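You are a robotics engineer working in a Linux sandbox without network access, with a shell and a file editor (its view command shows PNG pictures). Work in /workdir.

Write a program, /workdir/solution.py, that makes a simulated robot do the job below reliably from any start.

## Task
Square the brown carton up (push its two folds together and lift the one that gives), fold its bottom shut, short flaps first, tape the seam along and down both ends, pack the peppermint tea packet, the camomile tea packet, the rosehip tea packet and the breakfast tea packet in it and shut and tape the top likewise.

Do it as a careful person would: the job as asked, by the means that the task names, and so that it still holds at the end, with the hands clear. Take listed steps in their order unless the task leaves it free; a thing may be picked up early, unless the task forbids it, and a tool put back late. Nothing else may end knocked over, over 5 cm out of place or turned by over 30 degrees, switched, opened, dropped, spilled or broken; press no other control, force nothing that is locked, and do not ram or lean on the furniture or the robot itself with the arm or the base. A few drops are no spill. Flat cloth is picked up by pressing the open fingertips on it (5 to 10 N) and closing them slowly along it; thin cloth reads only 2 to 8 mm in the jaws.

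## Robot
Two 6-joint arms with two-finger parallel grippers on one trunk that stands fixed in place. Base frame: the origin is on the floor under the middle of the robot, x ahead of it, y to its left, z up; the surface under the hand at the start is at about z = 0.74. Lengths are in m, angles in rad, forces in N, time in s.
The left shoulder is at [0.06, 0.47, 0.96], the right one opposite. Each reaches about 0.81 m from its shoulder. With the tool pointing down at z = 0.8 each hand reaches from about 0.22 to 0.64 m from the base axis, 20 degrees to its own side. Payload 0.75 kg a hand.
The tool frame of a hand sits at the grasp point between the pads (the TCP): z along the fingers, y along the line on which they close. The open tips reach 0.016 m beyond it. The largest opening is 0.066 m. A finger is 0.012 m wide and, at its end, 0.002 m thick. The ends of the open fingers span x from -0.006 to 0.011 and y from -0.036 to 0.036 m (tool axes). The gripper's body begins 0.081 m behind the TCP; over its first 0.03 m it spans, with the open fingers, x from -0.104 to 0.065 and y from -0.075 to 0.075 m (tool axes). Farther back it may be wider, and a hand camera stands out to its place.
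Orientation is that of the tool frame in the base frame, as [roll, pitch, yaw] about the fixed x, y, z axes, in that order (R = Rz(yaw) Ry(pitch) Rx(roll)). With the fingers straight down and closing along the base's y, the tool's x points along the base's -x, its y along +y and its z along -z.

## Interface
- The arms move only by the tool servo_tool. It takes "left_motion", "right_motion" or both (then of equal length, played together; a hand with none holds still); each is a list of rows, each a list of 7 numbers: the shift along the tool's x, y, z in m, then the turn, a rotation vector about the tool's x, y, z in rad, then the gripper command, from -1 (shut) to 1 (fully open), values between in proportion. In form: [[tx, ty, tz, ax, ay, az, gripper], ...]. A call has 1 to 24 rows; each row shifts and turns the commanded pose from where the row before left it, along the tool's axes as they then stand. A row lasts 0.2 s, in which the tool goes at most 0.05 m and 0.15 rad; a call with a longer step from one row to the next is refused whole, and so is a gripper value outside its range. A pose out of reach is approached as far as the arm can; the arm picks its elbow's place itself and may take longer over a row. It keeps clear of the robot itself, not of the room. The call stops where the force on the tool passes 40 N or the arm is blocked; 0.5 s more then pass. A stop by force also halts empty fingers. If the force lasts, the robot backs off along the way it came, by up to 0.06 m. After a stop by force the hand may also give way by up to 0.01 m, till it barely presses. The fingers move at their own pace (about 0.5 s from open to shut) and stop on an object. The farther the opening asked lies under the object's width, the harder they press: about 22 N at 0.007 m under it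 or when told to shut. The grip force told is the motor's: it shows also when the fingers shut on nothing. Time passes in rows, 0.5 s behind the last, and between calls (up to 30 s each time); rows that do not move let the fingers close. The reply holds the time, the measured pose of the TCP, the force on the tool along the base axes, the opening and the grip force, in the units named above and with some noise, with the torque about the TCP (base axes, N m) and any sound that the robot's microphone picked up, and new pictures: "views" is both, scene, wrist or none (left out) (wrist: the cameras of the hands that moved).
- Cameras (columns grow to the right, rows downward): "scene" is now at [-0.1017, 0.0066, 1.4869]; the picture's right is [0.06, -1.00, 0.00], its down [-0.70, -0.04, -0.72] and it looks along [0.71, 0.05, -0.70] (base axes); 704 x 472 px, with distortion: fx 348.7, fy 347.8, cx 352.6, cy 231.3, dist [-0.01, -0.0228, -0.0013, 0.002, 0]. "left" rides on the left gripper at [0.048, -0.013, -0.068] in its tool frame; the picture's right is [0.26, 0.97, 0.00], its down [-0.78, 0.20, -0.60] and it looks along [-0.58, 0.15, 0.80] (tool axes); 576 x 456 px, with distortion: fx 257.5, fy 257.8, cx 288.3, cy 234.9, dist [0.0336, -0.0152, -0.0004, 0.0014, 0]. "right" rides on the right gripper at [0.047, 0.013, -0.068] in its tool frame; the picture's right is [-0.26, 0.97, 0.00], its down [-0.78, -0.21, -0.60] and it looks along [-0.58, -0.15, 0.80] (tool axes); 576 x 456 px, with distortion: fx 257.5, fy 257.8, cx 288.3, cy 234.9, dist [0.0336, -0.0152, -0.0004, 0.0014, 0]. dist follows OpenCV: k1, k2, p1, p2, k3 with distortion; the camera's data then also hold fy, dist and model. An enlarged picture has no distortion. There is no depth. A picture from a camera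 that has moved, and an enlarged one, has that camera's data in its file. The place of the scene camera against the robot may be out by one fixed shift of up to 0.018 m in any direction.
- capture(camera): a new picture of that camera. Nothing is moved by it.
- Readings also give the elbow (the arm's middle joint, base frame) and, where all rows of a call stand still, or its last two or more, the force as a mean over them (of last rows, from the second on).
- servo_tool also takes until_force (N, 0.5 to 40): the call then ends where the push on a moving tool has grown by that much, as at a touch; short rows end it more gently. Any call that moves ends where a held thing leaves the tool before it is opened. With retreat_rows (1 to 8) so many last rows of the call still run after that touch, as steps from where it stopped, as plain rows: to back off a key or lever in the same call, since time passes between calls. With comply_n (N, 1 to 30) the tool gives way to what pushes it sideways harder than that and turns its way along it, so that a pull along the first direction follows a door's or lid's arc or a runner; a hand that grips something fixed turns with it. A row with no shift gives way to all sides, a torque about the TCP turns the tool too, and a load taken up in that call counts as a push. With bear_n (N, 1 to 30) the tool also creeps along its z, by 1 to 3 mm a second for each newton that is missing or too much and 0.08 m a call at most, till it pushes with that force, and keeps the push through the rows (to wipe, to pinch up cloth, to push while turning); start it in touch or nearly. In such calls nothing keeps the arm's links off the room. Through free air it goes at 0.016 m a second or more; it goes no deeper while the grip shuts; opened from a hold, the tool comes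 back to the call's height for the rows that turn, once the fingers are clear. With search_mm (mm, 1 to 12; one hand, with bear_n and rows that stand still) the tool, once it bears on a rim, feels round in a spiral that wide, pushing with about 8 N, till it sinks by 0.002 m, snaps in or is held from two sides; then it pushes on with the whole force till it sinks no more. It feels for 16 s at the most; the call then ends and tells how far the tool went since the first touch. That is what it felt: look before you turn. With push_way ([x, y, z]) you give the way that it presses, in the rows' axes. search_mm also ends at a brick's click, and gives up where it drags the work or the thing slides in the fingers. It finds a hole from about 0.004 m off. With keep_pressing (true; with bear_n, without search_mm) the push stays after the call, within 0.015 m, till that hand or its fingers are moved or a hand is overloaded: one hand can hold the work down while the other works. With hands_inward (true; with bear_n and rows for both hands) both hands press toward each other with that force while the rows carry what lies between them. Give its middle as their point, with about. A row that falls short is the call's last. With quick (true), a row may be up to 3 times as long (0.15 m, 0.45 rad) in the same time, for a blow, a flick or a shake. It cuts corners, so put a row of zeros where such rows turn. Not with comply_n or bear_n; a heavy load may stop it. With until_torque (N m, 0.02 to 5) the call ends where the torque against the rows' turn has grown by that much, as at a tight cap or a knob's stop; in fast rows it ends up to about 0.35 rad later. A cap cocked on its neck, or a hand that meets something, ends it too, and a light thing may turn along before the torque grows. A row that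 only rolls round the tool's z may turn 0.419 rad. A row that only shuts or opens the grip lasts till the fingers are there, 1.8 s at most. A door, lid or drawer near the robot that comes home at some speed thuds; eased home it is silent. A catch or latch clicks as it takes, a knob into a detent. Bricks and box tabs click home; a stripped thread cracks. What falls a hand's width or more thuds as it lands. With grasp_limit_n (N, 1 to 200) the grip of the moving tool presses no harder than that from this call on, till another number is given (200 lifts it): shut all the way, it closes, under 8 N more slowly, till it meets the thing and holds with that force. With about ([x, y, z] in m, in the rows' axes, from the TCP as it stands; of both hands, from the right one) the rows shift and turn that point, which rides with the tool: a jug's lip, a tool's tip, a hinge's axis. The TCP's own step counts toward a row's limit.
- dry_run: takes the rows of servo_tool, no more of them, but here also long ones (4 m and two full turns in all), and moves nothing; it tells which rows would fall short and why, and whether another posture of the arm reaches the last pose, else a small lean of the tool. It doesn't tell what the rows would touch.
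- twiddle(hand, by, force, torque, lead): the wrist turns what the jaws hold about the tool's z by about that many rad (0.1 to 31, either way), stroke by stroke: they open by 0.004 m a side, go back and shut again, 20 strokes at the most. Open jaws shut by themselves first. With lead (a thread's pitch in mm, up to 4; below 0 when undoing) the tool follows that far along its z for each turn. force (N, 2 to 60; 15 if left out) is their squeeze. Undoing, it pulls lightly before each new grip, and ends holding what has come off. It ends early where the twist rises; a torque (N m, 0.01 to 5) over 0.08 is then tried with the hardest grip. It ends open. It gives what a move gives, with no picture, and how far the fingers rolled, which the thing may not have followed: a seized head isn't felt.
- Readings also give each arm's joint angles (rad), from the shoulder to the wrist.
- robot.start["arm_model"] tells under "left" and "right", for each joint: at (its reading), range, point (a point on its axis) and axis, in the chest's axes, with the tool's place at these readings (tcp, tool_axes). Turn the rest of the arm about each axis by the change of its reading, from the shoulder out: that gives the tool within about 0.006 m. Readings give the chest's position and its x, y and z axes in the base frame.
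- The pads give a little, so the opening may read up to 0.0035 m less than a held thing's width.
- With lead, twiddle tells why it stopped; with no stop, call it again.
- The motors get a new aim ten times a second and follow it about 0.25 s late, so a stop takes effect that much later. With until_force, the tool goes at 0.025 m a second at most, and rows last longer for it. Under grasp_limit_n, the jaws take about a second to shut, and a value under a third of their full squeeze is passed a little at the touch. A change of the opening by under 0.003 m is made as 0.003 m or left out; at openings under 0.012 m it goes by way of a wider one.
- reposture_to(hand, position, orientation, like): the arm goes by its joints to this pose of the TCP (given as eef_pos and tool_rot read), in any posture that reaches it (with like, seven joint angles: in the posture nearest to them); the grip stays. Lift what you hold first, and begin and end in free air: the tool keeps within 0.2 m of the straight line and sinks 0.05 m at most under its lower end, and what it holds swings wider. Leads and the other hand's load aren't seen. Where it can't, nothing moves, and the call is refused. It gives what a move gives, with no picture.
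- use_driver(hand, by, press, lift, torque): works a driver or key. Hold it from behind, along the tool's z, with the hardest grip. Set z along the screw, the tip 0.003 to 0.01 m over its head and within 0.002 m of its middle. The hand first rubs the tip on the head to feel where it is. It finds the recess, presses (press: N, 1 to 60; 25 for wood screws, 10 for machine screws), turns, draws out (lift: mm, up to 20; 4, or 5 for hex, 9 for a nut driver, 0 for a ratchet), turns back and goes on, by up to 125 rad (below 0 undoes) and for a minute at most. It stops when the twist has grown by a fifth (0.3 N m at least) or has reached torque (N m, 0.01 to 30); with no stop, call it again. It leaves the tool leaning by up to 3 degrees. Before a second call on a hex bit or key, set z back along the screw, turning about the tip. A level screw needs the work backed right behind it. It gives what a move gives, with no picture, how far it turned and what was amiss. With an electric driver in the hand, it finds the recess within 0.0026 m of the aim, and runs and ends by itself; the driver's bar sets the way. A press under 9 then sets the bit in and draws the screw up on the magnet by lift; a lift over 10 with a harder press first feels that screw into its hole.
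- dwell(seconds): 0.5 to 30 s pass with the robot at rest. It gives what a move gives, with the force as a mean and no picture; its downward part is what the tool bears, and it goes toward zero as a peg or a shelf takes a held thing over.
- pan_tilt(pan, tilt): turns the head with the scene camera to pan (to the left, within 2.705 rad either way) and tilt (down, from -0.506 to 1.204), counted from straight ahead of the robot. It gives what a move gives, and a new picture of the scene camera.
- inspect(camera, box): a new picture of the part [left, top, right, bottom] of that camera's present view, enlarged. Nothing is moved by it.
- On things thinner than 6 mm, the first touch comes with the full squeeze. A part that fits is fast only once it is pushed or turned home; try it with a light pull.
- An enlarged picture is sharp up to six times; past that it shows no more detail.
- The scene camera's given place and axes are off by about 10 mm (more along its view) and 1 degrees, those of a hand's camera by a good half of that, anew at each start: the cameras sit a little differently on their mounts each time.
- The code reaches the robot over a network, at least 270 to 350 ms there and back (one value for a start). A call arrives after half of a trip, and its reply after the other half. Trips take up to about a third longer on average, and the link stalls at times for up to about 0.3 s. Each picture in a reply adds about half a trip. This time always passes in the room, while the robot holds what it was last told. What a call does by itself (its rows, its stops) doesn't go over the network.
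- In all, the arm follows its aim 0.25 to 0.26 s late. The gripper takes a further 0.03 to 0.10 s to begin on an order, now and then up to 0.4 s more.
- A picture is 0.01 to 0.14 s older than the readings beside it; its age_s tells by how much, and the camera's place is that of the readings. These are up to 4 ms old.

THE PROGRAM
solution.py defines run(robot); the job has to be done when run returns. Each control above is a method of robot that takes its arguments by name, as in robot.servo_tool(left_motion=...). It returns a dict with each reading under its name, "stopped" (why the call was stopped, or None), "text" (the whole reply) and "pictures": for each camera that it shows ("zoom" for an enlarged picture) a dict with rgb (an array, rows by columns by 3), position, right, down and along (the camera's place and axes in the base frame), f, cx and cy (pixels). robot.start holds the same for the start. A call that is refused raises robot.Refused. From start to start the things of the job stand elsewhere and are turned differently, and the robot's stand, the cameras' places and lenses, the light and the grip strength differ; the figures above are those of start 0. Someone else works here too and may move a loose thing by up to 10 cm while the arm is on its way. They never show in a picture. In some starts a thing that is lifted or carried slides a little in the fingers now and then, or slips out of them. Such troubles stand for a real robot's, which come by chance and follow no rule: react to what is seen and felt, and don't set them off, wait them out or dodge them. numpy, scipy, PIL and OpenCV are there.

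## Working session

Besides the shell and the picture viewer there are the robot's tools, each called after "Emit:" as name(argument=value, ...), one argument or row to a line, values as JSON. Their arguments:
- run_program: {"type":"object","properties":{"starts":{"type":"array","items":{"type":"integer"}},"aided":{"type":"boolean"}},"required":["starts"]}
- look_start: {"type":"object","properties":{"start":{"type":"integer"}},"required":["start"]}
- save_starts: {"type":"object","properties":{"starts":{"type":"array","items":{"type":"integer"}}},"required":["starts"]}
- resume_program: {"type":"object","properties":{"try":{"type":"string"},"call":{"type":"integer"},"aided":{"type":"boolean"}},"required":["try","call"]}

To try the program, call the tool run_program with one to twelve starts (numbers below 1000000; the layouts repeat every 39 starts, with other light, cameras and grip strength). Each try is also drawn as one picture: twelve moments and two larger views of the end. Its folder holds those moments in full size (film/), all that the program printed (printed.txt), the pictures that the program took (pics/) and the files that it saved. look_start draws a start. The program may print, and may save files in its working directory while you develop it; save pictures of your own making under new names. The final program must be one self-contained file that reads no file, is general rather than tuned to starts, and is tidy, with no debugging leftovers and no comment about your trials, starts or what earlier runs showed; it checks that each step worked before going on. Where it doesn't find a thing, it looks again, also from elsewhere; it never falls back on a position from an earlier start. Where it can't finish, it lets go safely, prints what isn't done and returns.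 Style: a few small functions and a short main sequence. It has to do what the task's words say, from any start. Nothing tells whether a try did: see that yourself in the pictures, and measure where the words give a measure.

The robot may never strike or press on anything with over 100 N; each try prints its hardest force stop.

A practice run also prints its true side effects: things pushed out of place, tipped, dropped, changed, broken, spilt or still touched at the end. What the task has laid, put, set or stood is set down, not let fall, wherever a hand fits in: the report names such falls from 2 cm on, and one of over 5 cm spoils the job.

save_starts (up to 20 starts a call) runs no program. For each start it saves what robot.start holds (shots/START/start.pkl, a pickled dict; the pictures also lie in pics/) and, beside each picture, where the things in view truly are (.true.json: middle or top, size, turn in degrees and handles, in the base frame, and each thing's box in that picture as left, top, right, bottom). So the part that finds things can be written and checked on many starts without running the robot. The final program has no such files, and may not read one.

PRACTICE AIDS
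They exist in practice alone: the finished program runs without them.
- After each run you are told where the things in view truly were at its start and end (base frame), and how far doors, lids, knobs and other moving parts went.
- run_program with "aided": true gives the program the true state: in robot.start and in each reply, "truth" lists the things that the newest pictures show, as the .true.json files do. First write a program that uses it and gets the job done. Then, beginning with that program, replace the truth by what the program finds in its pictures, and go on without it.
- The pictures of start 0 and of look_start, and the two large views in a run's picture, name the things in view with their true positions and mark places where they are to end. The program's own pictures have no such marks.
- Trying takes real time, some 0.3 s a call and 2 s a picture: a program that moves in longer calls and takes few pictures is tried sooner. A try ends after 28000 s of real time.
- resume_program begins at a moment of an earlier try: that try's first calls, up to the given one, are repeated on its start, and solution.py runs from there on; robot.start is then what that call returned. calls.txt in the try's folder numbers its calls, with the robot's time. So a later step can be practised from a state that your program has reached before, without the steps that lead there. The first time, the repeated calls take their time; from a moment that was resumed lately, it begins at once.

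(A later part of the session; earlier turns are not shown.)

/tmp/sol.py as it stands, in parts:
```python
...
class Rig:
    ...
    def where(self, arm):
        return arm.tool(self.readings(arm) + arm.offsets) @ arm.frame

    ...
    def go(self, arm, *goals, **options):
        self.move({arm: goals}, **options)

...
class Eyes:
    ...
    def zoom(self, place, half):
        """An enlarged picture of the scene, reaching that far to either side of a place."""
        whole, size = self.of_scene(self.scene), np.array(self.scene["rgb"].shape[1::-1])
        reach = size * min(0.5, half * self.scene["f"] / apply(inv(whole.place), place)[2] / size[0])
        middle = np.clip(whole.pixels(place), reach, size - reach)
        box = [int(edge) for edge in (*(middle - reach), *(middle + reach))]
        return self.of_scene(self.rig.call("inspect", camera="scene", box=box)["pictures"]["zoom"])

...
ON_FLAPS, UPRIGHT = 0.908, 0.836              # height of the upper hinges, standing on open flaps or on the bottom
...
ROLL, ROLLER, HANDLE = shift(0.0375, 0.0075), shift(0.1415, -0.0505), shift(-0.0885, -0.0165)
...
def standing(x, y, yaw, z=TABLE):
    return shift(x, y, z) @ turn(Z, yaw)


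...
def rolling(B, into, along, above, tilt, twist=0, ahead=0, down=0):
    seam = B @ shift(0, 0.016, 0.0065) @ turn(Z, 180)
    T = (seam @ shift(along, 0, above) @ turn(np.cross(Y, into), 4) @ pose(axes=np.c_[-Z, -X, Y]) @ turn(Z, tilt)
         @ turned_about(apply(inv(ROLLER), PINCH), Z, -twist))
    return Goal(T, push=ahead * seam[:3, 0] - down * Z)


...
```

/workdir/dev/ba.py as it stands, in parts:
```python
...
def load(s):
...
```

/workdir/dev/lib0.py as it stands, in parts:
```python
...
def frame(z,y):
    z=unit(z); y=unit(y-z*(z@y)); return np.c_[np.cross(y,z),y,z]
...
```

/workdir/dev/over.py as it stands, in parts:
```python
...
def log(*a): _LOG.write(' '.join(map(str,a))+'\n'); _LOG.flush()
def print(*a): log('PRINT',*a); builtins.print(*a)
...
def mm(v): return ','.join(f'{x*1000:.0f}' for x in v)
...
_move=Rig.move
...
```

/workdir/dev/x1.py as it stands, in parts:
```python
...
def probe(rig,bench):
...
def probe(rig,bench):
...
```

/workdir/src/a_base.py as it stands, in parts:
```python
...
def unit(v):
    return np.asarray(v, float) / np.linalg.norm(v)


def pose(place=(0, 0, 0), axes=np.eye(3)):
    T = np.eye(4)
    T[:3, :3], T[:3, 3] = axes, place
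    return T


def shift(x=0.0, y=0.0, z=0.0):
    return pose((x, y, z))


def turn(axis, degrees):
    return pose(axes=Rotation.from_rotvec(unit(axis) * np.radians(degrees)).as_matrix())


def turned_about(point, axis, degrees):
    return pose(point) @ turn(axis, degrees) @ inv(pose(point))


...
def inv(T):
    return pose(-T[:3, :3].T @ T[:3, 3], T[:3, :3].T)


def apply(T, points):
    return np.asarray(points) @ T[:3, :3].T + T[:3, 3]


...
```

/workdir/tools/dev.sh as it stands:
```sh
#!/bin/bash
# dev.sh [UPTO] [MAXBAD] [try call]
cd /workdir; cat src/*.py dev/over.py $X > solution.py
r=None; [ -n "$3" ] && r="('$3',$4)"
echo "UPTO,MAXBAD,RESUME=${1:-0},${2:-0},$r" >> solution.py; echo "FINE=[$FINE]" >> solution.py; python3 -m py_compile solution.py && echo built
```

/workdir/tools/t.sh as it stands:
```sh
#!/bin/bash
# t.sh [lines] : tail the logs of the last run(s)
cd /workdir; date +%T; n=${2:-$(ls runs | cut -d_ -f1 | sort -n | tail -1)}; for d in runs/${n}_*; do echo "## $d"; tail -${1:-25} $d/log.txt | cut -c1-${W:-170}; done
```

```bash
cd /workdir && sed -i '$ d' dev/x1.py && cat >> dev/x1.py <<'EOF'
def shut(rig,bench,h): pass
def tape(rig,bench,h): probe(rig,bench)
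EOF
X=dev/x1.py tools/dev.sh 9 0 062_start44 184
```

```text
built
```

Emit:
resume_program(
  try="062_start44",
  call=184,
  aided=true,
)

```text
start 44: the program ran to its end; ended at 591 s after 71 calls; force stops 0; side effects: tea carton back bottom is still touched; tape gun is still touched; tea carton is still touched; tea carton front bottom is still touched; picture: runs/064_start44/film.png
truly, at the start (base frame, m): brown carton middle [0.383, -0.083, 0.742], turned -3.0 degrees; peppermint tea packet middle [0.292, 0.18, 0.759], turned -120.0 degrees; brown carton inside top [0.381, -0.125, 0.818], turned -3.0 degrees; camomile tea packet middle [0.42, 0.395, 0.759], turned -38.0 degrees; rosehip tea packet middle [0.413, 0.156, 0.759], turned 14.0 degrees; breakfast tea packet middle [0.58, 0.198, 0.759], turned 91.0 degrees; brown carton left wall middle [0.348, -0.081, 0.748], turned to 2.0 degrees (shut 90.0, open 0.0); brown carton left top flap middle [0.352, 0.001, 0.748], turned to 0.0 degrees (shut 90.0, open 0.0); brown carton left bottom flap middle [0.344, -0.164, 0.748], turned to 0.0 degrees (shut 90.0, open 0.0); brown carton front top flap middle [0.387, 0.003, 0.742], turned to 0.0 degrees (shut 90.0, open 0.0); brown carton front bottom flap middle [0.379, -0.169, 0.742], turned to 0.0 degrees (shut 90.0, open 0.0); brown carton back wall middle [0.533, -0.09, 0.751], turned to 178.0 degrees (shut 90.0, open 0.0); brown carton back top flap middle [0.537, -0.004, 0.751], turned to 0.0 degrees (shut 90.0, open 0.0); brown carton back bottom flap middle [0.529, -0.176, 0.751], turned to 0.0 degrees (shut 90.0, open 0.0); brown carton right top flap middle [0.572, -0.009, 0.744], turned to -0.0 degrees (shut 90.0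, open 0.0)
truly, at the end (base frame, m): brown carton middle [0.427, -0.051, 0.864], turned 142.0 degrees; peppermint tea packet middle [0.377, 0.449, 0.759], turned 90.0 degrees; brown carton inside top [0.38, -0.112, 0.906], turned 142.0 degrees; camomile tea packet middle [0.301, 0.345, 0.759], turned 91.0 degrees; rosehip tea packet middle [0.453, 0.462, 0.759], turned -90.0 degrees; breakfast tea packet middle [0.58, 0.198, 0.759], turned 91.0 degrees; brown carton right bottom flap middle [0.318, -0.066, 0.908], turned to 90.0 degrees (shut 90.0, open 0.0); brown carton right wall middle [0.289, -0.041, 0.864], turned to 87.5 degrees (shut 90.0, open 0.0); brown carton back bottom flap middle [0.351, -0.138, 0.912], turned to 90.3 degrees (shut 90.0, open 0.0); red tape gun middle [0.503, -0.152, 1.068], turned -61.0 degrees; brown carton front bottom flap middle [0.403, -0.081, 0.913], turned to 88.3 degrees (shut 90.0, open 0.0); brown carton back wall middle [0.328, -0.169, 0.864], turned to 92.5 degrees (shut 90.0, open 0.0); brown carton right top flap middle [0.289, -0.041, 0.781], turned to -0.0 degrees (shut 90.0, open 0.0); brown carton left bottom flap middle [0.437, -0.154, 0.908], turned to 90.0 degrees (shut 90.0, open 0.0); brown carton back top flap middle [0.328, -0.168, 0.778], turned to 1.1 degrees (shut 90.0, open 0.0); brown carton front top flap middle [0.427, -0.051, 0.778], turned to 0.5 degrees (shut 90.0, open 0.0)
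truly, parts that move: brown carton left wall turns from 90 (shut) to 0 (open) degrees: 2 at the start, 2 to 87.5 on the way, 87.5 at the end; brown carton left top flap turns from 90 (shut) to 0 (open) degrees: 0 at the start, 0 to 0 on the way, 0 at the end; brown carton left bottom flap turns from 90 (shut) to 0 (open) degrees: 0 at the start, 0 to 90 on the way, 90 at the end; brown carton front top flap turns from 90 (shut) to 0 (open) degrees: 0 at the start, 0 to 0.5 on the way, 0.5 at the end; brown carton front bottom flap turns from 90 (shut) to 0 (open) degrees: 0 at the start, 0 to 88.3 on the way, 88.3 at the end; brown carton back wall turns from 90 (shut) to 0 (open) degrees: 178 at the start, 92.5 to 178 on the way, 92.5 at the end; brown carton back top flap turns from 90 (shut) to 0 (open) degrees: 0 at the start, -2.3 to 1.1 on the way, 1.1 at the end; brown carton back bottom flap turns from 90 (shut) to 0 (open) degrees: 0 at the start, 0 to 90.3 on the way, 90.3 at the end
```

```bash
cd /workdir && W=160 tools/t.sh 20
```

```text
06:51:04
## runs/064_start44
=== 8 seal (0.908,) call 184 t=458.6
[185] L r:498,-195,976 e=-2,-1,1 w=22 F=-8,-3,-9 | box 433,-56,864,140.0,t90 bb90 bt-2 bw93 fb88 lb90 lw87 rb90 rw87
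far skew 4 from -42 none to 6 pos 107,6,-37 c=13,1,-2 droop=1.6 roller dz=-6
   [213] >> ['heard: rip']
far skew 4 from 42 none to -6 pos 106,-5,-17 c=21,2,-2 droop=2.8 roller dz=-9
[222] L r:461,-183,942 e=2,-2,-2 w=22 F=8,2,-2 | box 429,-53,864,141.0,t90 bb90 bw92 fb88 lb90 lw88 rb90 rw88
top skew 4 from -42 none to 6 pos 108,-6,4 c=21,0,-2 droop=3.0 roller dz=-10
   [251] >> ['heard: rip']
top skew -6 from -42 RIP at -12 pos 96,-23,15 c=20,4,-3 droop=3.7 roller dz=-12
   [253] >> ['heard: rip']
top skew -6 from 42 RIP at 42 pos 88,33,20 c=18,7,1 droop=0.5 roller dz=-1
   [254] >> ['heard: rip']
END 255
```

```bash
cd /workdir && tail -32 runs/061_start44/log.txt | cut -c1-170; echo; cat runs/062_start44/log.txt | tail -34 | cut -c1-150
```

```text
[138] see carton  382,-121,-40 (0, 0, 0, 0)  box 430,-60,864,140.0,t90 bw93 lb37 lw87
[142] L1089/1070 r:369,-157,902 e=2,-3,1 w=66 F=1,-2,5 l:328,-79,908 e=-3,-1,0 w=0 F=0,-1,4 | box 431,-60,864,140.0,t90 bw93 lb97 lw87 rb94 rw87
[143] L1089/1072 r:358,-147,896 e=-2,0,-2 w=66 F=1,0,4 | box 431,-60,864,140.0,t90 bw93 lb100 lw87 rb95 rw87
[144] L1089/1073 l:249,-8,1043 e=-1,1,1 w=0 F=2,-6,-1 | box 431,-60,864,140.0,t90 bw93 lb101 lw87 rb95 rw87
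[147] L1091 l:313,-83,932 e=-2,1,3 w=0 F=-3,6,5 | box 431,-61,864,140.0,t90 bw93 fb76 lb101 lw87 rb96 rw87
[149] L1092 l:334,-44,915 e=0,3,0 w=0 F=1,2,12 | box 430,-61,864,140.0,t90 bw93 fb91 lb102 lw87 rb96 rw87
[150] L1094 r:314,-202,1047 e=-1,-1,-1 w=66 F=4,5,2 | box 430,-61,864,140.0,t90 bt2 bw93 fb90 lb90 lw87 rb90 rw87
[155] L1095 r:429,-134,922 e=2,2,8 w=0 F=-6,-3,18 | box 434,-57,864,140.0,t90 bb82 bw93 fb90 ft4 lb90 lw87 rb90 rw87
[156] L1097 l:313,-83,915 e=-1,1,1 w=0 F=2,2,12 | box 435,-55,864,140.0,t90 bb90 bw93 fb90 ft6 lb90 lw87 rb90 rw87
[157] L1098 r:396,-218,1001 e=-1,0,-1 w=0 F=5,1,-1 | box 434,-57,864,140.0,t90 bb90 bt-3 bw93 fb88 ft4 lb90 lw87 rb90 rw87
[160] see carton  381,-120,-39 (90, 90, 90, 90)  box 433,-57,864,140.0,t90 bb90 bt-2 bw93 fb88 ft4 lb90 lw87 rb90 rw87
[161] see gun  405,-398,9  true 406,-396,9.0 
[168] L1195/1158/1149 r:375,-435,832 e=-2,-4,-1 w=43 F=-0,-0,-4 | bb90 bt-2 bw93 fb88 ft3 lb90 lw87
[170] see gun  408,-399,25  true 409,-396,25.0 
[175] L1195/1163 r:385,-429,746 e=1,-1,-1 w=22 F=-2,0,4 
[176] L1195/1166 r:384,-431,836 e=-0,-2,-1 w=22 F=5,-1,-9 
[179] held gun -7,0,9 [-0.  -9.2 -0. ] ('true c', '-0,-4,-2', 'h', '-1,-4,-3')
   [182] >> ['heard: rip, rip']
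[182] L1210 r:490,-189,934 e=0,-3,-7 w=22 F=-0,0,-7 | box 432,-57,864,140.0,t90 bb90 bw93 fb88 ft2 lb90 rb90 rw87
[183] L1210 r:411,-123,929 e=-3,3,2 w=22 F=6,2,7 | box 432,-57,864,140.0,t90 bb90 bw93 fb90 ft2 lb90 rb90 rw87
[184] L1208 l:398,-54,920 e=-1,2,2 w=0 F=-1,4,16 | box 432,-57,864,140.0,t90 bb53 bw92 fb90 lb90 lw88 rb90 rw88
   [185] >> ['heard: snap']
[186] L1210 r:313,-46,940 e=3,-3,1 w=22 F=0,-6,-6 | box 432,-57,864,140.0,t90 bb53 bw92 fb82 lb90 lw88 rb89 rw88
   [187] >> ['heard: rip']
   [189] >> ['heard: snap']
[189] L1210 r:392,-114,984 e=1,-6,-1 w=22 F=-6,-4,-8 | box 432,-58,864,140.0,t90 bb53 bw88 fb79 lb89 lw92 rb89 rw92
[190] L1212 r:362,-259,1002 e=1,-1,-3 w=22 F=5,3,-1 
[191] L1213 l:359,14,1018 e=0,0,0 w=0 F=5,-5,-1 | box 431,-58,864,140.0,t90 bb53 bw88 fb53 lb89 lw92 rb89 rw92
[194] L1215/1185 SWEEP right cross=True dq=[ 0.188 -0.497 -0.482  0.905  0.722  0.782] to [-0.1   -0.019  2.666 -1.203 -0.372 -2.389]
TROUBLE at [1423, 1305, 1215, 1185, 307, 1372, 288, 276, 1352, 234]
Trouble('reposture_to was refused: it found no way there; nothing moved')
END 195

[156] L1119 l:312,-84,915 e=-2,1,1 w=0 F=2,1,12 | box 435,-54,864,140.0,t90 bb90 bw93 fb90 ft6 lb90 lw87 rb90 rw87
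[157] L1120 r:398,-219,1001 e=1,-0,-1 w=0 F=6,2,-1 | box 434,-55,864,140.0,t90 bb90 bt-3 bw93 fb88 ft5 lb90 lw87 rb90 rw87
[161] see carton  381,-119,-38 (90, 90, 90, 90)  box 433,-56,864,140.0,t90 bb90 bt-3 bw93 fb88 ft4 lb90 lw87 rb90 rw87
[162] see gun  406,-399,9  true 406,-396,9.0 
[165] L1178/1169/860 r:367,-418,752 e=-2,3,-1 w=43 F=2,1,2 | box 433,-56,864,140.0,t90 bb90 bt-3 bw93 fb88 ft4 lb90 lw87
[168] L1178/1169/862 r:367,-419,752 e=-1,2,-1 w=22 F=0,-1,5 
[171] L1178/1169 r:376,-432,831 e=-2,-1,-2 w=43 F=-0,-1,-4 
[173] see gun  407,-398,26  true 408,-395,26.0 
[177] L1181/860 r:384,-427,746 e=0,-0,-1 w=43 F=-1,-1,3 | box 433,-56,864,140.0,t90 bb90 bt-2 bw93 fb88 ft4 lb90 lw87
[180] L1181/862 r:385,-427,746 e=2,0,-1 w=22 F=-3,0,4 
[181] L1184 r:384,-427,837 e=1,0,0 w=22 F=4,-0,-9 
[184] held gun -5,-0,5 [-0.  -3.3  0. ] ('true c', '-1,-4,-3', 'h', '-1,-4,-3')
MARK 184
[185] L r:469,-169,941 e=0,0,-4 w=22 F=7,3,-1 | box 433,-56,864,140.0,t90 bb90 bt-2 bw93 fb88 ft3 lb90 lw87
   [186] >> ['heard: rip']
-0.1 4 -8 RIP lat -11,17 c=-2,-4,-3 droop=0.3 roller dz=-4
-0.075 4 58 - lat 55,17 c=-1,-4,-3 droop=-0.2 roller dz=-2
-0.075 4 52 - lat 48,17 c=-2,-5,-3 droop=-0.4 roller dz=-2
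-0.075 4 46 - lat 43,17 c=-1,-5,-3 droop=0.0 roller dz=-3
-0.075 4 40 - lat 37,16 c=-2,-4,-2 droop=-0.2 roller dz=-2
-0.075 4 34 - lat 32,17 c=-2,-5,-2 droop=-0.4 roller dz=-1
-0.075 4 28 - lat 26,18 c=-1,-4,-2 droop=-0.2 roller dz=-2
-0.075 4 22 - lat 19,17 c=-1,-4,-2 droop=-0.7 roller dz=-0
   [202] >> ['heard: rip']
-0.075 4 16 RIP lat 13,17 c=-1,-5,-2 droop=-0.3 roller dz=-2
   [204] >> ['heard: rip']
-0.05 10 0 RIP lat -2,19 c=-1,-4,-2 droop=-0.3 roller dz=-2
-0.025 10 58 - lat 58,19 c=-1,-4,-1 droop=-0.9 roller dz=1
-0.025 10 52 - lat 51,20 c=-1,-4,-1 droop=-0.8 roller dz=1
-0.025 10 46 - lat 45,19 c=-1,-5,-2 droop=-0.3 roller dz=-1
-0.025 10 40 - lat 39,20 c=-0,-5,-1 droop=-1.0 roller dz=1
-0.025 10 34 - lat 31,19 c=-1,-4,-2 droop=-0.8 roller dz=0
-0.025 10 28 - lat 26,19 c=-1,-5,-2 droop=-0.4 roller dz=-1
END 218
```

View /workdir/runs/064_start44/film.png

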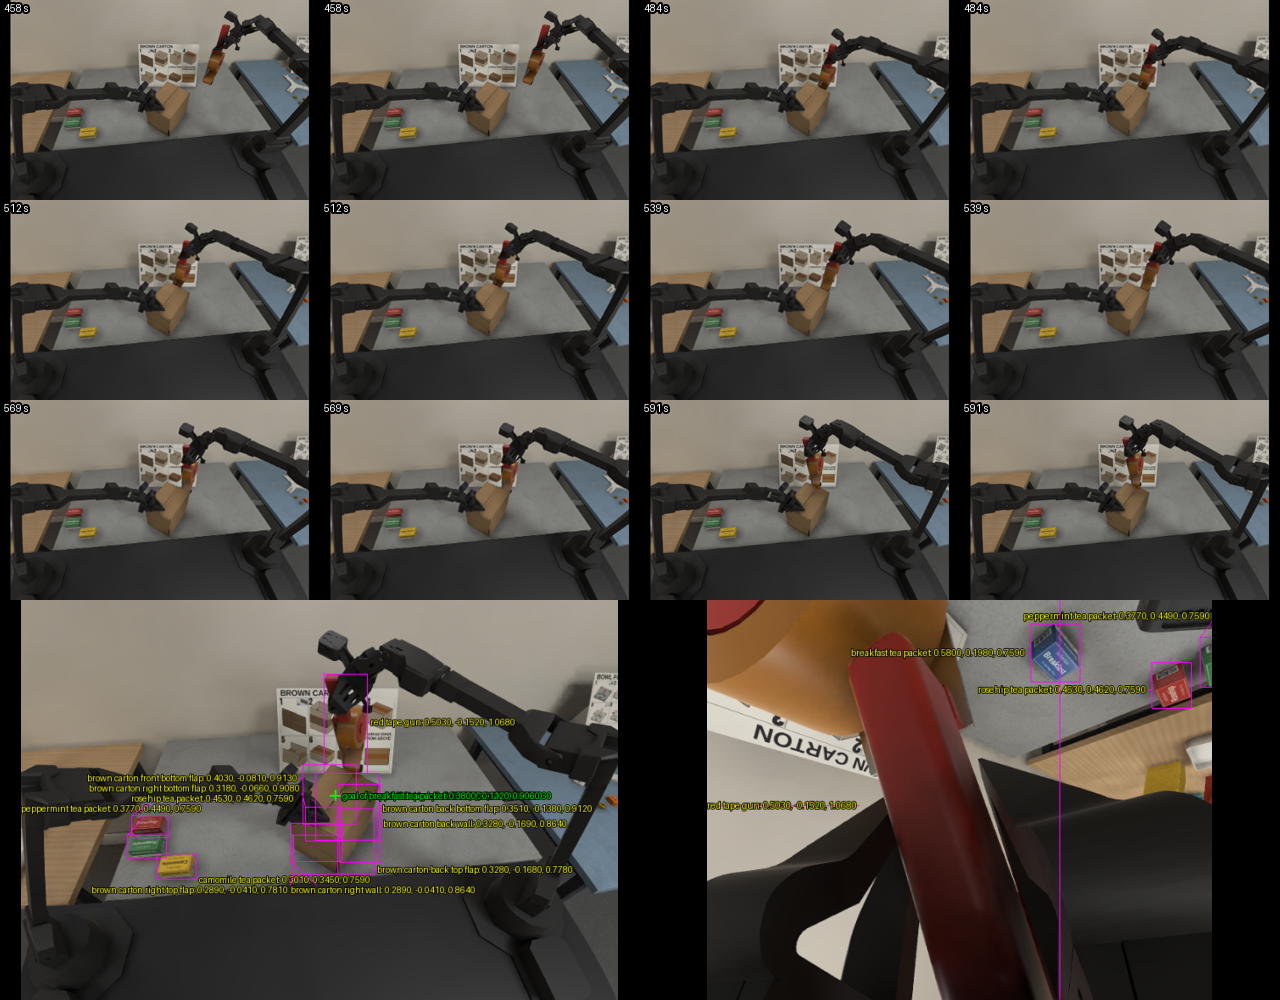

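```bash
cd /workdir && for r in 044 045 046; do echo "## $r"; cat runs/${r}_start28/log.txt | cut -c1-200 | head -48; done
```

```text
## 044
   gun: c [ 0.6 -3.1 -1.9] h [ 0.6 -5.2 -0.4] [0.307, 0.125, 0.058] {} []
[100] (-0.1253, -0.047, -6) [128.  -0. -53.] [-0.7 -1.1 -0.2] box [0.416, 0.011, 0.864] 152.0 90 bb:90 bt:2 bw:90 fb:89 lb:90 lw:90 rb:90 rt:-0 rw:90 | r [ 499. -108.  861.] e=[ 1.9 -1.5 -5.7] r=[-0.1
   gun: c [ 0.4  2.5 -1.2] h [ 3.3 -9.8 -0.1] [0.307, 0.125, 0.058] {} []
[101] (-0.1253, -0.047, -3, 5, 4, 1.5) [106.  -1. -50.] [-4.  -1.1 -0.6] box [0.416, 0.011, 0.864] 152.0 90 bb:90 bt:2 bw:90 fb:89 lb:90 lw:90 rb:90 rt:-0 rw:90 | r [480. -99. 864.] e=[-3.   0.5 -7. ]
   gun: c [-0.1  3.  -2.3] h [  3.2 -10.5  -0.5] [0.307, 0.125, 0.058] {} []
[102] (-0.1253, -0.047, 0, 8, 5.5, 2) [104.  -1. -48.] [-6.4  0.9 -6. ] box [0.416, 0.011, 0.864] 152.0 90 bb:90 bt:2 bw:90 fb:89 lb:90 lw:90 rb:90 rt:-0 rw:90 | r [477. -99. 866.] e=[ 2.8 -3.1 -7.1] 
   gun: c [-2.3  8.6 -1. ] h [  3.5 -10.3  -1.6] [0.307, 0.125, 0.058] {} []
[103] (-0.1253, -0.047, 0, 10, 6.5, 2) [ 90.  -1. -39.] [-6.2  1.2 -3.9] box [0.416, 0.011, 0.864] 152.0 90 bb:90 bt:2 bw:90 fb:89 lb:90 lw:90 rb:90 rt:-0 rw:90 | r [465. -92. 875.] e=[-3.4  0.8 -0.6]
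   gun: c [-1.7  9.1 -0.4] h [  4.8 -12.1  -2.9] [0.307, 0.125, 0.058] {} []
[104] (-0.1253, -0.028, 0, 10, 6.5, -1) [ 87.   1. -19.] [-6.4  0.6 -3.5] box [0.416, 0.011, 0.864] 152.0 90 bb:90 bt:2 bw:90 fb:89 lb:90 lw:90 rb:90 rt:-0 rw:90 | r [463. -89. 895.] e=[-5.6  3.8  0.5
   gun: c [-2.6  9.7 -0.9] h [  4.2 -12.2  -2.7] [0.307, 0.125, 0.058] {} []
[105] (-0.1253, -0.009, 0, 10, 6.5, -1) [84.  2.  4.] [-6.4  0.5 -5. ] box [0.416, 0.011, 0.864] 152.0 90 bb:90 bt:2 bw:90 fb:89 lb:90 lw:90 rb:90 rt:-0 rw:90 | r [461. -87. 918.] e=[-7.5  5.5  4. ] r
   gun: c [ 3.6 -0.7  2.8] h [ 4.7 -6.1  1.7] [0.307, 0.125, 0.058] {} []
[106] (-0.124, 0.01, 0, 1, 0, 0) [120.  -1.   2.] [ 0.  -0.8  1.3] box [0.416, 0.011, 0.864] 152.0 90 bb:90 bt:2 bw:90 fb:89 lb:90 lw:90 rb:90 rt:-0 rw:90 | r [ 492. -106.  916.] e=[-0.9 -0.8 -8.9] r=
   gun: c [ 4.3 -0.9  1.8] h [ 5.1 -6.7 -0. ] [0.307, 0.125, 0.058] {} []
[107] (-0.105, 0.012, 5, 0, 1, 6) [119.  -9.  -3.] [-2.8 -0.7 -0.7] box [0.416, 0.011, 0.864] 152.0 90 bb:90 bt:2 bw:90 fb:89 lb:90 lw:90 rb:90 rt:-0 rw:90 | r [ 487. -112.  911.] e=[  8.2 -14.2 -15.1
   gun: c [ 1.6 -0.5 17.6] h [  6.6  -4.  -11.4] [0.307, 0.125, 0.058] {} []
[108] (-0.03, 0.012, 10, 0, 1.5, 7) [18. -1.  7.] [-0.3  0.  -4.2] box [0.415, 0.011, 0.864] 152.0 90 bb:90 bt:2 bw:90 fb:89 lb:90 lw:90 rb:90 rt:-0 rw:90 | r [401. -60. 921.] e=[-10.9   4.6  -5. ] r=
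[111] pin box [0.464, 0.044, 0.863] 145.0 90 bb:90 bt:-2 bw:90 fb:85 lb:90 lw:90 rb:90 rt:-0 rw:90 | l [382.  -3. 914.] e=[-6.2 -2.7  0.1] r=[ 0.2 -0.2 -1. ] F=[0.5, -2.0, 19.6] w=0.0
=== MARK 111 t=239.2 
   gun: c [ 9.6 -3.2  7.6] h [10.2 -4.3  1.9] [0.307, 0.125, 0.058] {} ['leaflet']
[112] (0.105, 0.012, 25, 0, 1.5, 7) [-123.   -6.   -2.] [ 0.2 -0.3 -1.1] box [0.464, 0.044, 0.863] 145.0 90 bb:90 bt:-2 bw:90 fb:85 lb:90 lw:90 rb:90 rt:-0 rw:90 | r [272.  -2. 912.] e=[-18.9   2.3 -1
   gun: c [ 8.8 -6.6 10.2] h [ 7.9 -3.4  1.3] [0.307, 0.125, 0.058] {} ['leaflet']
[113] (0.108, 0.012, 58, 0, 0, 1) [-110.   -0.   12.] [ 0.5  0.1 -1.1] box [0.464, 0.044, 0.863] 145.0 90 bb:90 bt:-2 bw:90 fb:85 lb:90 lw:90 rb:90 rt:-0 rw:90 | r [287.  -2. 926.] e=[-1.8  0.8  0.3] 
=== MARK 113 t=249.5 
   gun: c [ 8.4 -6.7 10.4] h [ 7.9 -2.9  1.2] [0.307, 0.125, 0.058] {} ['leaflet']
[114] (0.128, -0.008, 58) [-126.    2.   -1.] [-0.1 -0.1 -1.1] box [0.464, 0.044, 0.863] 145.0 90 bb:90 bt:-2 bw:90 fb:85 lb:90 lw:90 rb:90 rt:-0 rw:90 | r [273.   7. 912.] e=[2.8 0.9 6.6] r=[-0.4 -0.
   gun: c [ 8.1 -9.  12. ] h [ 6.9 -1.9  1.7] [0.307, 0.125, 0.058] {} ['leaflet']
[115] (0.1253, -0.009, 55, -5, -4, 1.5) [-106.   -0.    0.] [ 2.  -0.3 -0.9] box [0.464, 0.044, 0.863] 145.0 90 bb:90 bt:-2 bw:90 fb:85 lb:90 lw:90 rb:90 rt:-0 rw:90 | r [290.  -4. 914.] e=[ 7.3 -4.  
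   gun: c [  8.  -11.7  14.6] h [ 7.5 -1.5  1.8] [0.307, 0.125, 0.058] {} ['leaflet']
[116] (0.1253, -0.009, 53, -8, -5.5, 2) [-103.    1.    5.] [ 4.3 -0.7 -1.6] box [0.464, 0.044, 0.863] 145.0 90 bb:90 bt:-2 bw:90 fb:85 lb:90 lw:90 rb:90 rt:-0 rw:90 | r [293.  -4. 919.] e=[ 4.2 -1.2 
   gun: c [  7.8 -14.6  17.9] h [ 7.5 -1.7  1.2] [0.307, 0.125, 0.058] {} ['leaflet']
[117] (0.1253, -0.009, 53, -10, -6.5, 2) [-99.   1.  12.] [ 5.2 -1.4 -0.9] box [0.464, 0.044, 0.863] 145.0 90 bb:90 bt:-2 bw:90 fb:85 lb:90 lw:90 rb:90 rt:-0 rw:90 | r [297.  -5. 926.] e=[ 3.9 -0.6 -3
   gun: c [  8.3 -14.9  19. ] h [ 8.6 -1.6  1.6] [0.307, 0.125, 0.058] {} ['leaflet']
[118] (0.1253, -0.028, 53, -10, -6.5, 3) [-96.  -1.   1.] [ 5.3  0.8 -3.8] box [0.465, 0.045, 0.863] 145.0 90 bb:90 bt:-2 bw:90 fb:85 lb:90 lw:90 rb:90 rt:-0 rw:90 | r [299.  -9. 915.] e=[ 6.1 -4.5  4
   gun: c [  8.4 -15.2  18.9] h [ 8.3 -1.3  1.4] [0.307, 0.125, 0.058] {} ['leaflet']
[119] (0.1253, -0.047, 53, -10, -6.5, 3) [-96.  -1. -18.] [ 5.3  0.9 -3.8] box [0.465, 0.045, 0.863] 145.0 90 bb:90 bt:-2 bw:90 fb:85 lb:90 lw:90 rb:90 rt:-0 rw:90 | r [299.  -9. 896.] e=[ 5.9 -4.4  4
   gun: c [  8.7 -15.5  19.3] h [ 8.7 -1.8  1.7] [0.307, 0.125, 0.058] {} ['leaflet']
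[120] (0.1253, -0.062, 53, -10, -6.5, 3) [-96.  -2. -31.] [ 5.3  0.7 -3.7] box [0.465, 0.045, 0.863] 145.0 90 bb:90 bt:-2 bw:90 fb:85 lb:90 lw:90 rb:90 rt:-0 rw:90 | r [299.  -9. 882.] e=[ 5.9 -4.6  6
   gun: c [  8.8 -11.1  21.6] h [10.4 -5.7 -0.3] [0.307, 0.125, 0.058] {} ['leaflet']
[121] (0.1253, -0.055, 35, -3, -2, 0) [-100.   -1.  -48.] [-0.1  0.5 -1.8] box [0.465, 0.045, 0.863] 145.0 90 bb:90 bt:-2 bw:90 fb:85 lb:90 lw:90 rb:90 rt:-0 rw:90 | r [295.  -7. 866.] e=[14.1 -8.   3
   gun: c [  8.5 -10.   18.2] h [ 9.9 -5.1 -0.4] [0.307, 0.125, 0.058] {} []
[123] end box [0.465, 0.045, 0.863] 145.0 90 bb:90 bt:-2 bw:90 fb:85 ft:10 lb:90 lw:90 rb:90 rt:-0 rw:90 | r [343. -30. 976.] e=[ 2.4 -1.5  2. ] r=[-0.1 -0.2  0. ] F=[-4.9, -5.5, -8.2] w=21.1
=== MARK 123 t=268.0 
## 045
   [120] >> ['heard: rip']
   gun: c [ 4.3 -8.7 -0.3] h [ 3.6 -2.7 -0.5] [0.307, 0.125, 0.058] {} ['leaflet']
[120] (0.015, 0.1253, -0.009, 57, -2, -3, 1) [-116.   15.   -6.] [ 2.3 -0.2 -1.7] box [0.417, 0.012, 0.864] 152.0 90 bb:90 bt:1 bw:90 fb:90 ft:0 rb:90 rt:-0 rw:90 | r [288.  14. 907.] e=[ 4.7 -2.5 -2.
   gun: c [  5.  -10.1  -0. ] h [ 3.3 -1.8 -0.9] [0.307, 0.125, 0.058] {} ['leaflet']
[121] (0.015, 0.1253, -0.009, 55, -5, -5, 1.5) [-111.   12.   -0.] [ 5.1  1.3 -2.5] box [0.417, 0.012, 0.864] 152.0 90 bb:90 bt:1 bw:90 fb:90 ft:0 rb:90 rt:-0 rw:90 | r [291.  10. 914.] e=[ 1.2 -3.5 -
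   gun: c [  4.5 -10.2   0.5] h [ 3.4 -0.9 -0.4] [0.307, 0.125, 0.058] {} ['leaflet']
[124] (-0.015, 0.1253, -0.028, 57, -2, -3, 1) [-111.  -16.  -24.] [ 0.9 -0.  -0.9] box [0.417, 0.012, 0.864] 152.0 90 bb:90 bt:1 bw:90 fb:90 ft:1 rb:90 rt:-0 rw:90 | r [278. -16. 890.] e=[ 8.1 -5.5 -0
   gun: c [  5.  -10.4   1. ] h [ 3.9  0.  -0.6] [0.307, 0.125, 0.058] {} ['leaflet']
[125] (-0.015, 0.1253, -0.028, 55, -5, -5, 1.5) [-111.  -16.  -19.] [ 4.5  0.4 -1.6] box [0.417, 0.012, 0.864] 152.0 90 bb:90 bt:1 bw:90 fb:90 ft:1 rb:90 rt:-0 rw:90 | r [279. -16. 894.] e=[ 2.4 -2.7 
   gun: c [  5.1 -11.1   0.7] h [ 4.  -1.3 -0.1] [0.307, 0.125, 0.058] {} ['leaflet']
[128] (0.015, 0.1253, -0.047, 57, -2, -3, 1) [-110.   13.  -43.] [ 1.2  0.6 -1.5] box [0.417, 0.012, 0.864] 152.0 90 bb:90 bt:1 bw:90 fb:90 ft:1 rb:90 rt:-0 rw:90 | r [292.  10. 870.] e=[ 8.5 -6.3 -1.
   gun: c [  6.  -11.3   2.2] h [ 4.5 -1.6 -0.2] [0.307, 0.125, 0.058] {} ['leaflet']
[129] (0.015, 0.1253, -0.047, 55, -5, -5, 1.5) [-111.   13.  -40.] [ 4.4  0.5 -1. ] box [0.417, 0.012, 0.864] 152.0 90 bb:90 bt:1 bw:90 fb:90 ft:1 rb:90 rt:-0 rw:90 | r [292.  11. 874.] e=[ 1.9 -3.  -
   gun: c [  5.3 -11.    1.9] h [ 4.1 -0.  -0.4] [0.307, 0.125, 0.058] {} ['leaflet']
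[132] (-0.015, 0.1253, -0.047, 57, -2, -3, 1) [-111.  -16.  -43.] [ 0.9 -0.1 -1.3] box [0.417, 0.012, 0.864] 152.0 90 bb:90 bt:1 bw:90 fb:90 ft:1 rb:90 rt:-0 rw:90 | r [279. -16. 870.] e=[ 8.9 -5.3 -1
   gun: c [  5.9 -11.8   2.1] h [ 3.9 -0.3 -0.4] [0.307, 0.125, 0.058] {} ['leaflet']
[133] (-0.015, 0.1253, -0.047, 55, -5, -5, 1.5) [-110.  -17.  -38.] [ 4.4  0.2 -1.7] box [0.417, 0.012, 0.864] 152.0 90 bb:90 bt:1 bw:90 fb:90 ft:1 rb:90 rt:-0 rw:90 | r [279. -17. 875.] e=[ 3.1 -3.7 
   [137] >> ['heard: snap']
   gun: c [ 6.3 -1.2  2.3] h [ 7.7 -5.5  1.3] [0.307, 0.125, 0.058] {} ['leaflet']
[139] (0.015, -0.1253, -0.009, -5, 2, 2.5, 1) [123.  15. -13.] [-2.5  0.9 -0.5] box [0.417, 0.012, 0.864] 152.0 90 bb:90 bt:1 bw:90 fb:90 ft:1 rb:90 rt:-0 rw:90 | r [501. -92. 901.] e=[ 3.2 -1.6 -5.6]
   [140] >> ['heard: rip']
   gun: c [5.  3.6 1.5] h [ 7.9 -8.4  1.1] [0.307, 0.125, 0.058] {} ['leaflet']
[140] (0.015, -0.1253, -0.009, -3, 5, 4, 1.5) [107.  15. -11.] [-3.6  0.8 -2.3] box [0.417, 0.012, 0.864] 152.0 90 bb:90 bt:1 bw:90 fb:90 ft:1 rb:90 rt:-0 rw:90 | r [488. -86. 903.] e=[-2.   0.5 -6.3]
   [142] >> ['heard: snap']
   gun: c [ 8.2 -0.4  2. ] h [ 8.6 -5.8  0.6] [0.307, 0.125, 0.058] {} ['leaflet']
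[143] (-0.015, -0.1253, -0.028, -5, 2, 2.5, 1) [123. -16. -31.] [-2.9 -0.5  0.9] box [0.417, 0.012, 0.864] 152.0 90 bb:90 bt:1 bw:90 fb:90 ft:1 rb:90 rt:-0 rw:90 | r [ 488. -120.  883.] e=[ 3.  -2.2 -
   gun: c [6.7 3.8 1.5] h [ 9.8 -9.5  0.8] [0.307, 0.125, 0.058] {} ['leaflet']
[144] (-0.015, -0.1253, -0.028, -3, 5, 4, 1.5) [107. -17. -29.] [-4. -0. -2.] box [0.417, 0.012, 0.864] 152.0 90 bb:90 bt:1 bw:90 fb:90 ft:1 rb:90 rt:-0 rw:90 | r [ 473. -114.  885.] e=[-2.9 -0.6 -5.6
   gun: c [10.8  0.   2.3] h [11.5 -6.6  1.2] [0.307, 0.125, 0.058] {} ['leaflet']
[147] (0.015, -0.1253, -0.047, -5, 2, 2.5, 1) [121.  15. -51.] [-2.9 -0.8  0.2] box [0.417, 0.012, 0.864] 152.0 90 bb:90 bt:1 bw:90 fb:90 ft:1 rb:90 rt:-0 rw:90 | r [500. -92. 863.] e=[ 1.7 -1.3 -5.9]
   gun: c [8.7 3.8 2.9] h [11.6 -8.5  1.7] [0.307, 0.125, 0.058] {} ['leaflet']
[148] (0.015, -0.1253, -0.047, -3, 5, 4, 1.5) [107.  12. -49.] [-4.1 -0.1 -2.3] box [0.417, 0.012, 0.864] 152.0 90 bb:90 bt:1 bw:90 fb:90 ft:1 rb:90 rt:-0 rw:90 | r [487. -88. 865.] e=[-2.9 -1.3 -6.7]
   gun: c [12.   0.4  2.8] h [13.5 -5.3  1.4] [0.307, 0.125, 0.058] {} ['leaflet']
[151] (-0.015, -0.1253, -0.047, -5, 2, 2.5, 1) [121. -16. -50.] [-2.4  0.5 -0.3] box [0.417, 0.012, 0.864] 152.0 90 bb:90 bt:1 bw:90 fb:90 ft:1 rb:90 rt:-0 rw:90 | r [ 486. -119.  864.] e=[ 1.5 -1.3 -
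   gun: c [11.9  3.9  2.5] h [14.9 -8.6  1.4] [0.307, 0.125, 0.058] {} ['leaflet']
[152] (-0.015, -0.1253, -0.047, -3, 5, 4, 1.5) [108. -16. -47.] [-3.4  1.9 -3. ] box [0.417, 0.012, 0.864] 152.0 90 bb:90 bt:1 bw:90 fb:90 ft:1 rb:90 rt:-0 rw:90 | r [ 474. -113.  867.] e=[-1.9 -0.1 -
=== MARK 153 t=318.2 
## 046
   gun: c [-0.2  3.2 -1.8] h [ 3.  -9.8 -0.5] [0.307, 0.125, 0.058] {} []
[99] (-0.1253, -0.066, -3, 5, 4.5, 0) [105.  14. -65.] [-4.4 -0.5 -2. ] box [0.416, 0.011, 0.864] 152.0 90 bb:90 bt:2 bw:90 fb:89 lb:90 lw:90 rb:90 rt:-0 rw:90 | r [485. -86. 848.] e=[-4.5  2.2 -3.9] 
   gun: c [ 0.3  4.1 -1.3] h [ 3.7 -9.7 -0.3] [0.307, 0.125, 0.058] {} []
[100] (-0.1253, -0.047, -3, 5, 4.5, -1) [103.  16. -46.] [-4.4 -1.1 -2.5] box [0.416, 0.011, 0.864] 152.0 90 bb:90 bt:2 bw:90 fb:89 lb:90 lw:90 rb:90 rt:-0 rw:90 | r [484. -82. 868.] e=[-5.6  5.3 -3.6
   [101] >> ['heard: rip']
   gun: c [ 0.3  4.2 -0.7] h [  3.9 -10.4   0.4] [0.307, 0.125, 0.058] {} []
[101] (-0.1253, -0.028, -3, 5, 4.5, -1) [103.  17. -25.] [-4.4 -1.1 -3.1] box [0.416, 0.011, 0.864] 152.0 90 bb:90 bt:2 bw:90 fb:89 lb:90 lw:90 rb:90 rt:-0 rw:90 | r [485. -81. 889.] e=[-5.   6.4 -1.6
   [102] >> ['heard: rip']
   gun: c [ 0.9  3.  -1.7] h [  4.2 -10.7  -0.3] [0.307, 0.125, 0.058] {} []
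[102] (-0.1253, -0.009, -3, 5, 4.5, -1) [103.  17.   1.] [-4.1  0.8 -4.4] box [0.416, 0.011, 0.864] 152.0 90 bb:90 bt:2 bw:90 fb:89 lb:90 lw:90 rb:90 rt:-0 rw:90 | r [485. -81. 915.] e=[-4.5  6.4  5.4
   gun: c [ 3.  -3.2  0.6] h [ 3.9 -5.4  0.8] [0.307, 0.125, 0.058] {} []
[103] (-0.13, 0.024, 0, 1, 0, 0) [126.  13.  17.] [-0.7 -3.8  4.3] box [0.416, 0.011, 0.864] 152.0 90 bb:90 bt:2 bw:90 fb:89 lb:90 lw:90 rb:90 rt:-0 rw:90 | r [503. -95. 931.] e=[-1.6  0.8 -7.8] r=[-0
   [104] >> ['heard: rip']
   gun: c [ 2.7 -2.9 -0.1] h [ 2.8 -4.7 -0.5] [0.307, 0.125, 0.058] {} []
[104] (-0.102, 0.012, 5, 0, 0, 6) [103.  15.  16.] [-1.  -2.8 -3.3] box [0.416, 0.011, 0.864] 152.0 90 bb:90 bt:2 bw:90 fb:90 lb:90 lw:90 rb:90 rt:-0 rw:90 | r [484. -83. 929.] e=[2.  1.8 2.9] r=[ 0.1
   [105] >> ['heard: rip, rip']
   gun: c [ 4.1 -3.7 -0.2] h [ 4.2 -4.5 -2.1] [0.307, 0.125, 0.058] {} []
[105] (-0.03, 0.012, 10, 0, 1.5, 7) [26. 16. 17.] [-1.5 -1.  -7.8] box [0.416, 0.011, 0.864] 152.0 90 bb:90 bt:2 bw:90 fb:90 lb:90 lw:90 rb:90 rt:-0 rw:90 | r [415. -49. 931.] e=[-2.4  4.2  4.4] r=[ 0
[108] pin box [0.416, 0.011, 0.864] 152.0 90 bb:90 bt:2 bw:90 fb:90 lb:90 lw:90 rb:90 rt:-0 rw:90 | l [396.  14. 915.] e=[1.7 2.2 0.8] r=[-0.2 -0.2  0.1] F=[1.5, 1.0, 16.6] w=0.0
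=== MARK 108 t=237.4 
   [109] >> ['heard: rip, rip, rip, rip']
   gun: c [ 3.1 -4.5  1.1] h [ 4.2 -7.8 -3.8] [0.307, 0.125, 0.058] {} []
[109] (0.103, 0.012, 25, 0, 1.5, 7) [-106.   16.   17.] [-0.8 -0.8 -9.8] box [0.416, 0.011, 0.864] 152.0 90 bb:90 bt:2 bw:90 fb:90 lb:90 lw:90 rb:90 rt:-0 rw:90 | r [297.  11. 930.] e=[-1.7  4.4  4. ]
   gun: c [ 3.4 -4.7  0.6] h [ 3.8 -6.5 -2.9] [0.307, 0.125, 0.058] {} []
[110] (0.103, 0.02, 30) [-102.   13.   20.] [ 0.2  0.2 -2.2] box [0.416, 0.011, 0.864] 152.0 90 bb:90 bt:2 bw:90 fb:90 lb:90 lw:90 rb:90 rt:-0 rw:90 | r [300.   6. 934.] e=[ 1.1 -0.6 -0.5] r=[-0.3 -0.
   gun: c [ 2.5 -6.2  1. ] h [ 3.  -7.5 -3.1] [0.307, 0.125, 0.058] {} []
[112] (0.135, -0.012, 58, -2) [-129.   13.   -3.] [ 0.   0.2 -1. ] box [0.416, 0.011, 0.864] 152.0 90 bb:90 bt:2 bw:90 fb:90 lb:90 lw:90 rb:90 rt:-0 rw:90 | r [275.  18. 911.] e=[ 1.9 -1.4  4.5] r=[-0
   [113] >> ['heard: rip']
   gun: c [  4.9 -11.4   2.7] h [ 3.2 -1.6 -2.8] [0.307, 0.125, 0.058] {} []
[113] (0.1253, -0.012, 55, -6, -4.5, 1.5) [-111.   13.   -2.] [ 4.6  0.7 -2.5] box [0.416, 0.011, 0.864] 152.0 90 bb:90 bt:2 bw:90 fb:90 lb:90 lw:90 rb:90 rt:-0 rw:90 | r [292.  10. 912.] e=[ 1.3 -1.8
   gun: c [  5.9 -12.2   4.3] h [ 4.6 -0.7 -2.9] [0.307, 0.125, 0.058] {} []
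[114] (0.1253, -0.028, 55, -6, -4.5, 2.5) [-111.   12.  -11.] [ 4.7  2.1 -4. ] box [0.416, 0.01, 0.864] 152.0 90 bb:90 bt:2 bw:90 fb:90 lb:90 lw:90 rb:90 rt:-0 rw:90 | r [291.   9. 902.] e=[ 1.  -2.3 
   [115] >> ['heard: rip']
   gun: c [  6.  -10.8   4. ] h [ 4.6  0.1 -2.6] [0.307, 0.125, 0.058] {} []
[115] (0.1253, -0.047, 55, -6, -4.5, 2.5) [-111.   10.  -32.] [ 4.4  2.5 -3. ] box [0.416, 0.01, 0.864] 152.0 90 bb:90 bt:2 bw:90 fb:90 lb:90 lw:90 rb:90 rt:-0 rw:90 | r [291.   8. 882.] e=[ 0.3 -3.9 
   gun: c [  5.7 -11.1   3.7] h [ 4.8 -0.4 -2.4] [0.307, 0.125, 0.058] {} []
[116] (0.1253, -0.066, 55, -6, -4.5, 2.5) [-111.   12.  -52.] [ 4.4  1.3 -2.9] box [0.416, 0.01, 0.864] 152.0 90 bb:90 bt:2 bw:90 fb:90 lb:90 lw:90 rb:90 rt:-0 rw:90 | r [291.   9. 861.] e=[ 0.7 -2.4 
   gun: c [  6.4 -10.8   3.9] h [ 5.6 -0.4 -2.3] [0.307, 0.125, 0.058] {} []
[117] (0.1253, -0.06, 33, -4, -2, 0) [-115.   16.  -51.] [ 4.4  1.3 -8.6] box [0.417, 0.01, 0.864] 152.0 90 bb:90 bt:2 bw:90 fb:90 lb:90 lw:90 rb:90 rt:-0 rw:90 | r [290.  15. 863.] e=[0.4 2.6 4. ] r=
   [118] >> ['heard: snap']
   gun: c [ 7.6 -7.5 -1.3] h [ 6.  -2.4 -1. ] [0.307, 0.125, 0.058] {} []
[119] end box [0.417, 0.01, 0.864] 152.0 90 bb:90 bw:90 fb:90 ft:-0 lb:90 lw:90 rb:90 rt:-0 rw:90 | r [387. -52. 974.] e=[ 1.5 -0.8 -0. ] r=[ 0.1 -0.5 -0.2] F=[-6.2, -5.8, -8.4] w=22.6
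=== MARK 119 t=266.8 
```

```bash
cd /workdir && cat > dev/x2.py <<'EOF'
def truegun(rig):
    t=D['new'].get('red tape gun'); W=rig.where(rig.right)@inv(ROLLER)
    c,h=np.array(t['centre']),np.array(t['handles'][0]); a=W[:3,:3]@unit((.0935,.0165,0)); b=unit(c-h)
    return pose(c,Rotation.from_rotvec(np.cross(a,b)).as_matrix()@W[:3,:3])
def truebox():
    c=D['T']['brown carton']; m=D['T']['brown carton inside']; m=m.get('top',m.get('centre')); return standing(m[0],m[1],c['yaw']-180,ON_FLAPS)
def probe(rig,bench):
    B=bench.B; left,R=rig.arms
    def at(into,lat,skew,*row):
        g=rolling(B@shift(0,lat-.016),into,*row); return g._replace(pose=turned_about(g.pose[:3,3],(B@turn(Z,180))[:3,:3]@np.cross(Y,into),skew-4)@g.pose)
    def fix():
        c=apply(inv(rig.where(R)@inv(ROLLER)),D['new']['red tape gun']['centre']); R.frame=R.frame@shift(c[0]+.001)
    def scan(name,into,skew,lats,off,on):
        out=[]
        for lat in lats:
            n=rig.rips; l=lat/1000; _move(rig,{R:[at(into,l,skew,*r) for r in (off,*on)]},speed=.03,tolerance=1); hit=rig.rips>n
            P=inv(truebox())@truegun(rig)@ROLLER; nrm=-(turn(Z,180)[:3,:3]@into)
            out.append(f"({mm(P[:3,3])} s{-np.degrees(P[:3,2]@nrm):.0f})"+' RIP'*hit)
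            _move(rig,{R:[at(into,l,skew,*off)]},tolerance=1); fix()
            if rig.rips>n: out.append('late'*(not hit)); break
        log(name,'skew',skew,*out)
    rig.go(R,rolling(B,X,-.14,.06,-8))
    for z,lats in ((-.036,range(-24,30,6)),(-.016,range(48,-10,-6))):
        scan('far',X,4,lats,(-.136,z,-8),[(-.1253,z,-4,4,4,1)])
    rig.go(R,rolling(B,X,-.14,.035,-8),at(-Z,0,4,-.1,.035,8))
    for a,skew,lats in ((-.1,4,range(-42,10,6)),(-.075,-8,range(-42,10,6)),(-.05,-8,range(36,-10,-6))):
        scan('top',-Z,skew,lats,(a,.026,8),[(a,.012,8,0,0,7)])
    bench.zoom(B[:3,3],.2); raise Done
def shut(rig,bench,h): pass
def tape(rig,bench,h): probe(rig,bench)
EOF
python3 -c "
import json,glob
d=json.load(open(glob.glob('/workdir/shots/0/pics/*scene.true.json')[0]))
for t in (d if isinstance(d,list) else d['things']):
    if 'inside' in t['name'] or 'gun' in t['name']: print(t)
"; X=dev/x2.py tools/dev.sh 9 0 062_start44 184
```

```text
{'name': 'brown carton inside', 'top': [0.425, -0.088, 0.818], 'size': [0.208, 0.138], 'yaw': -96.0}
built
```

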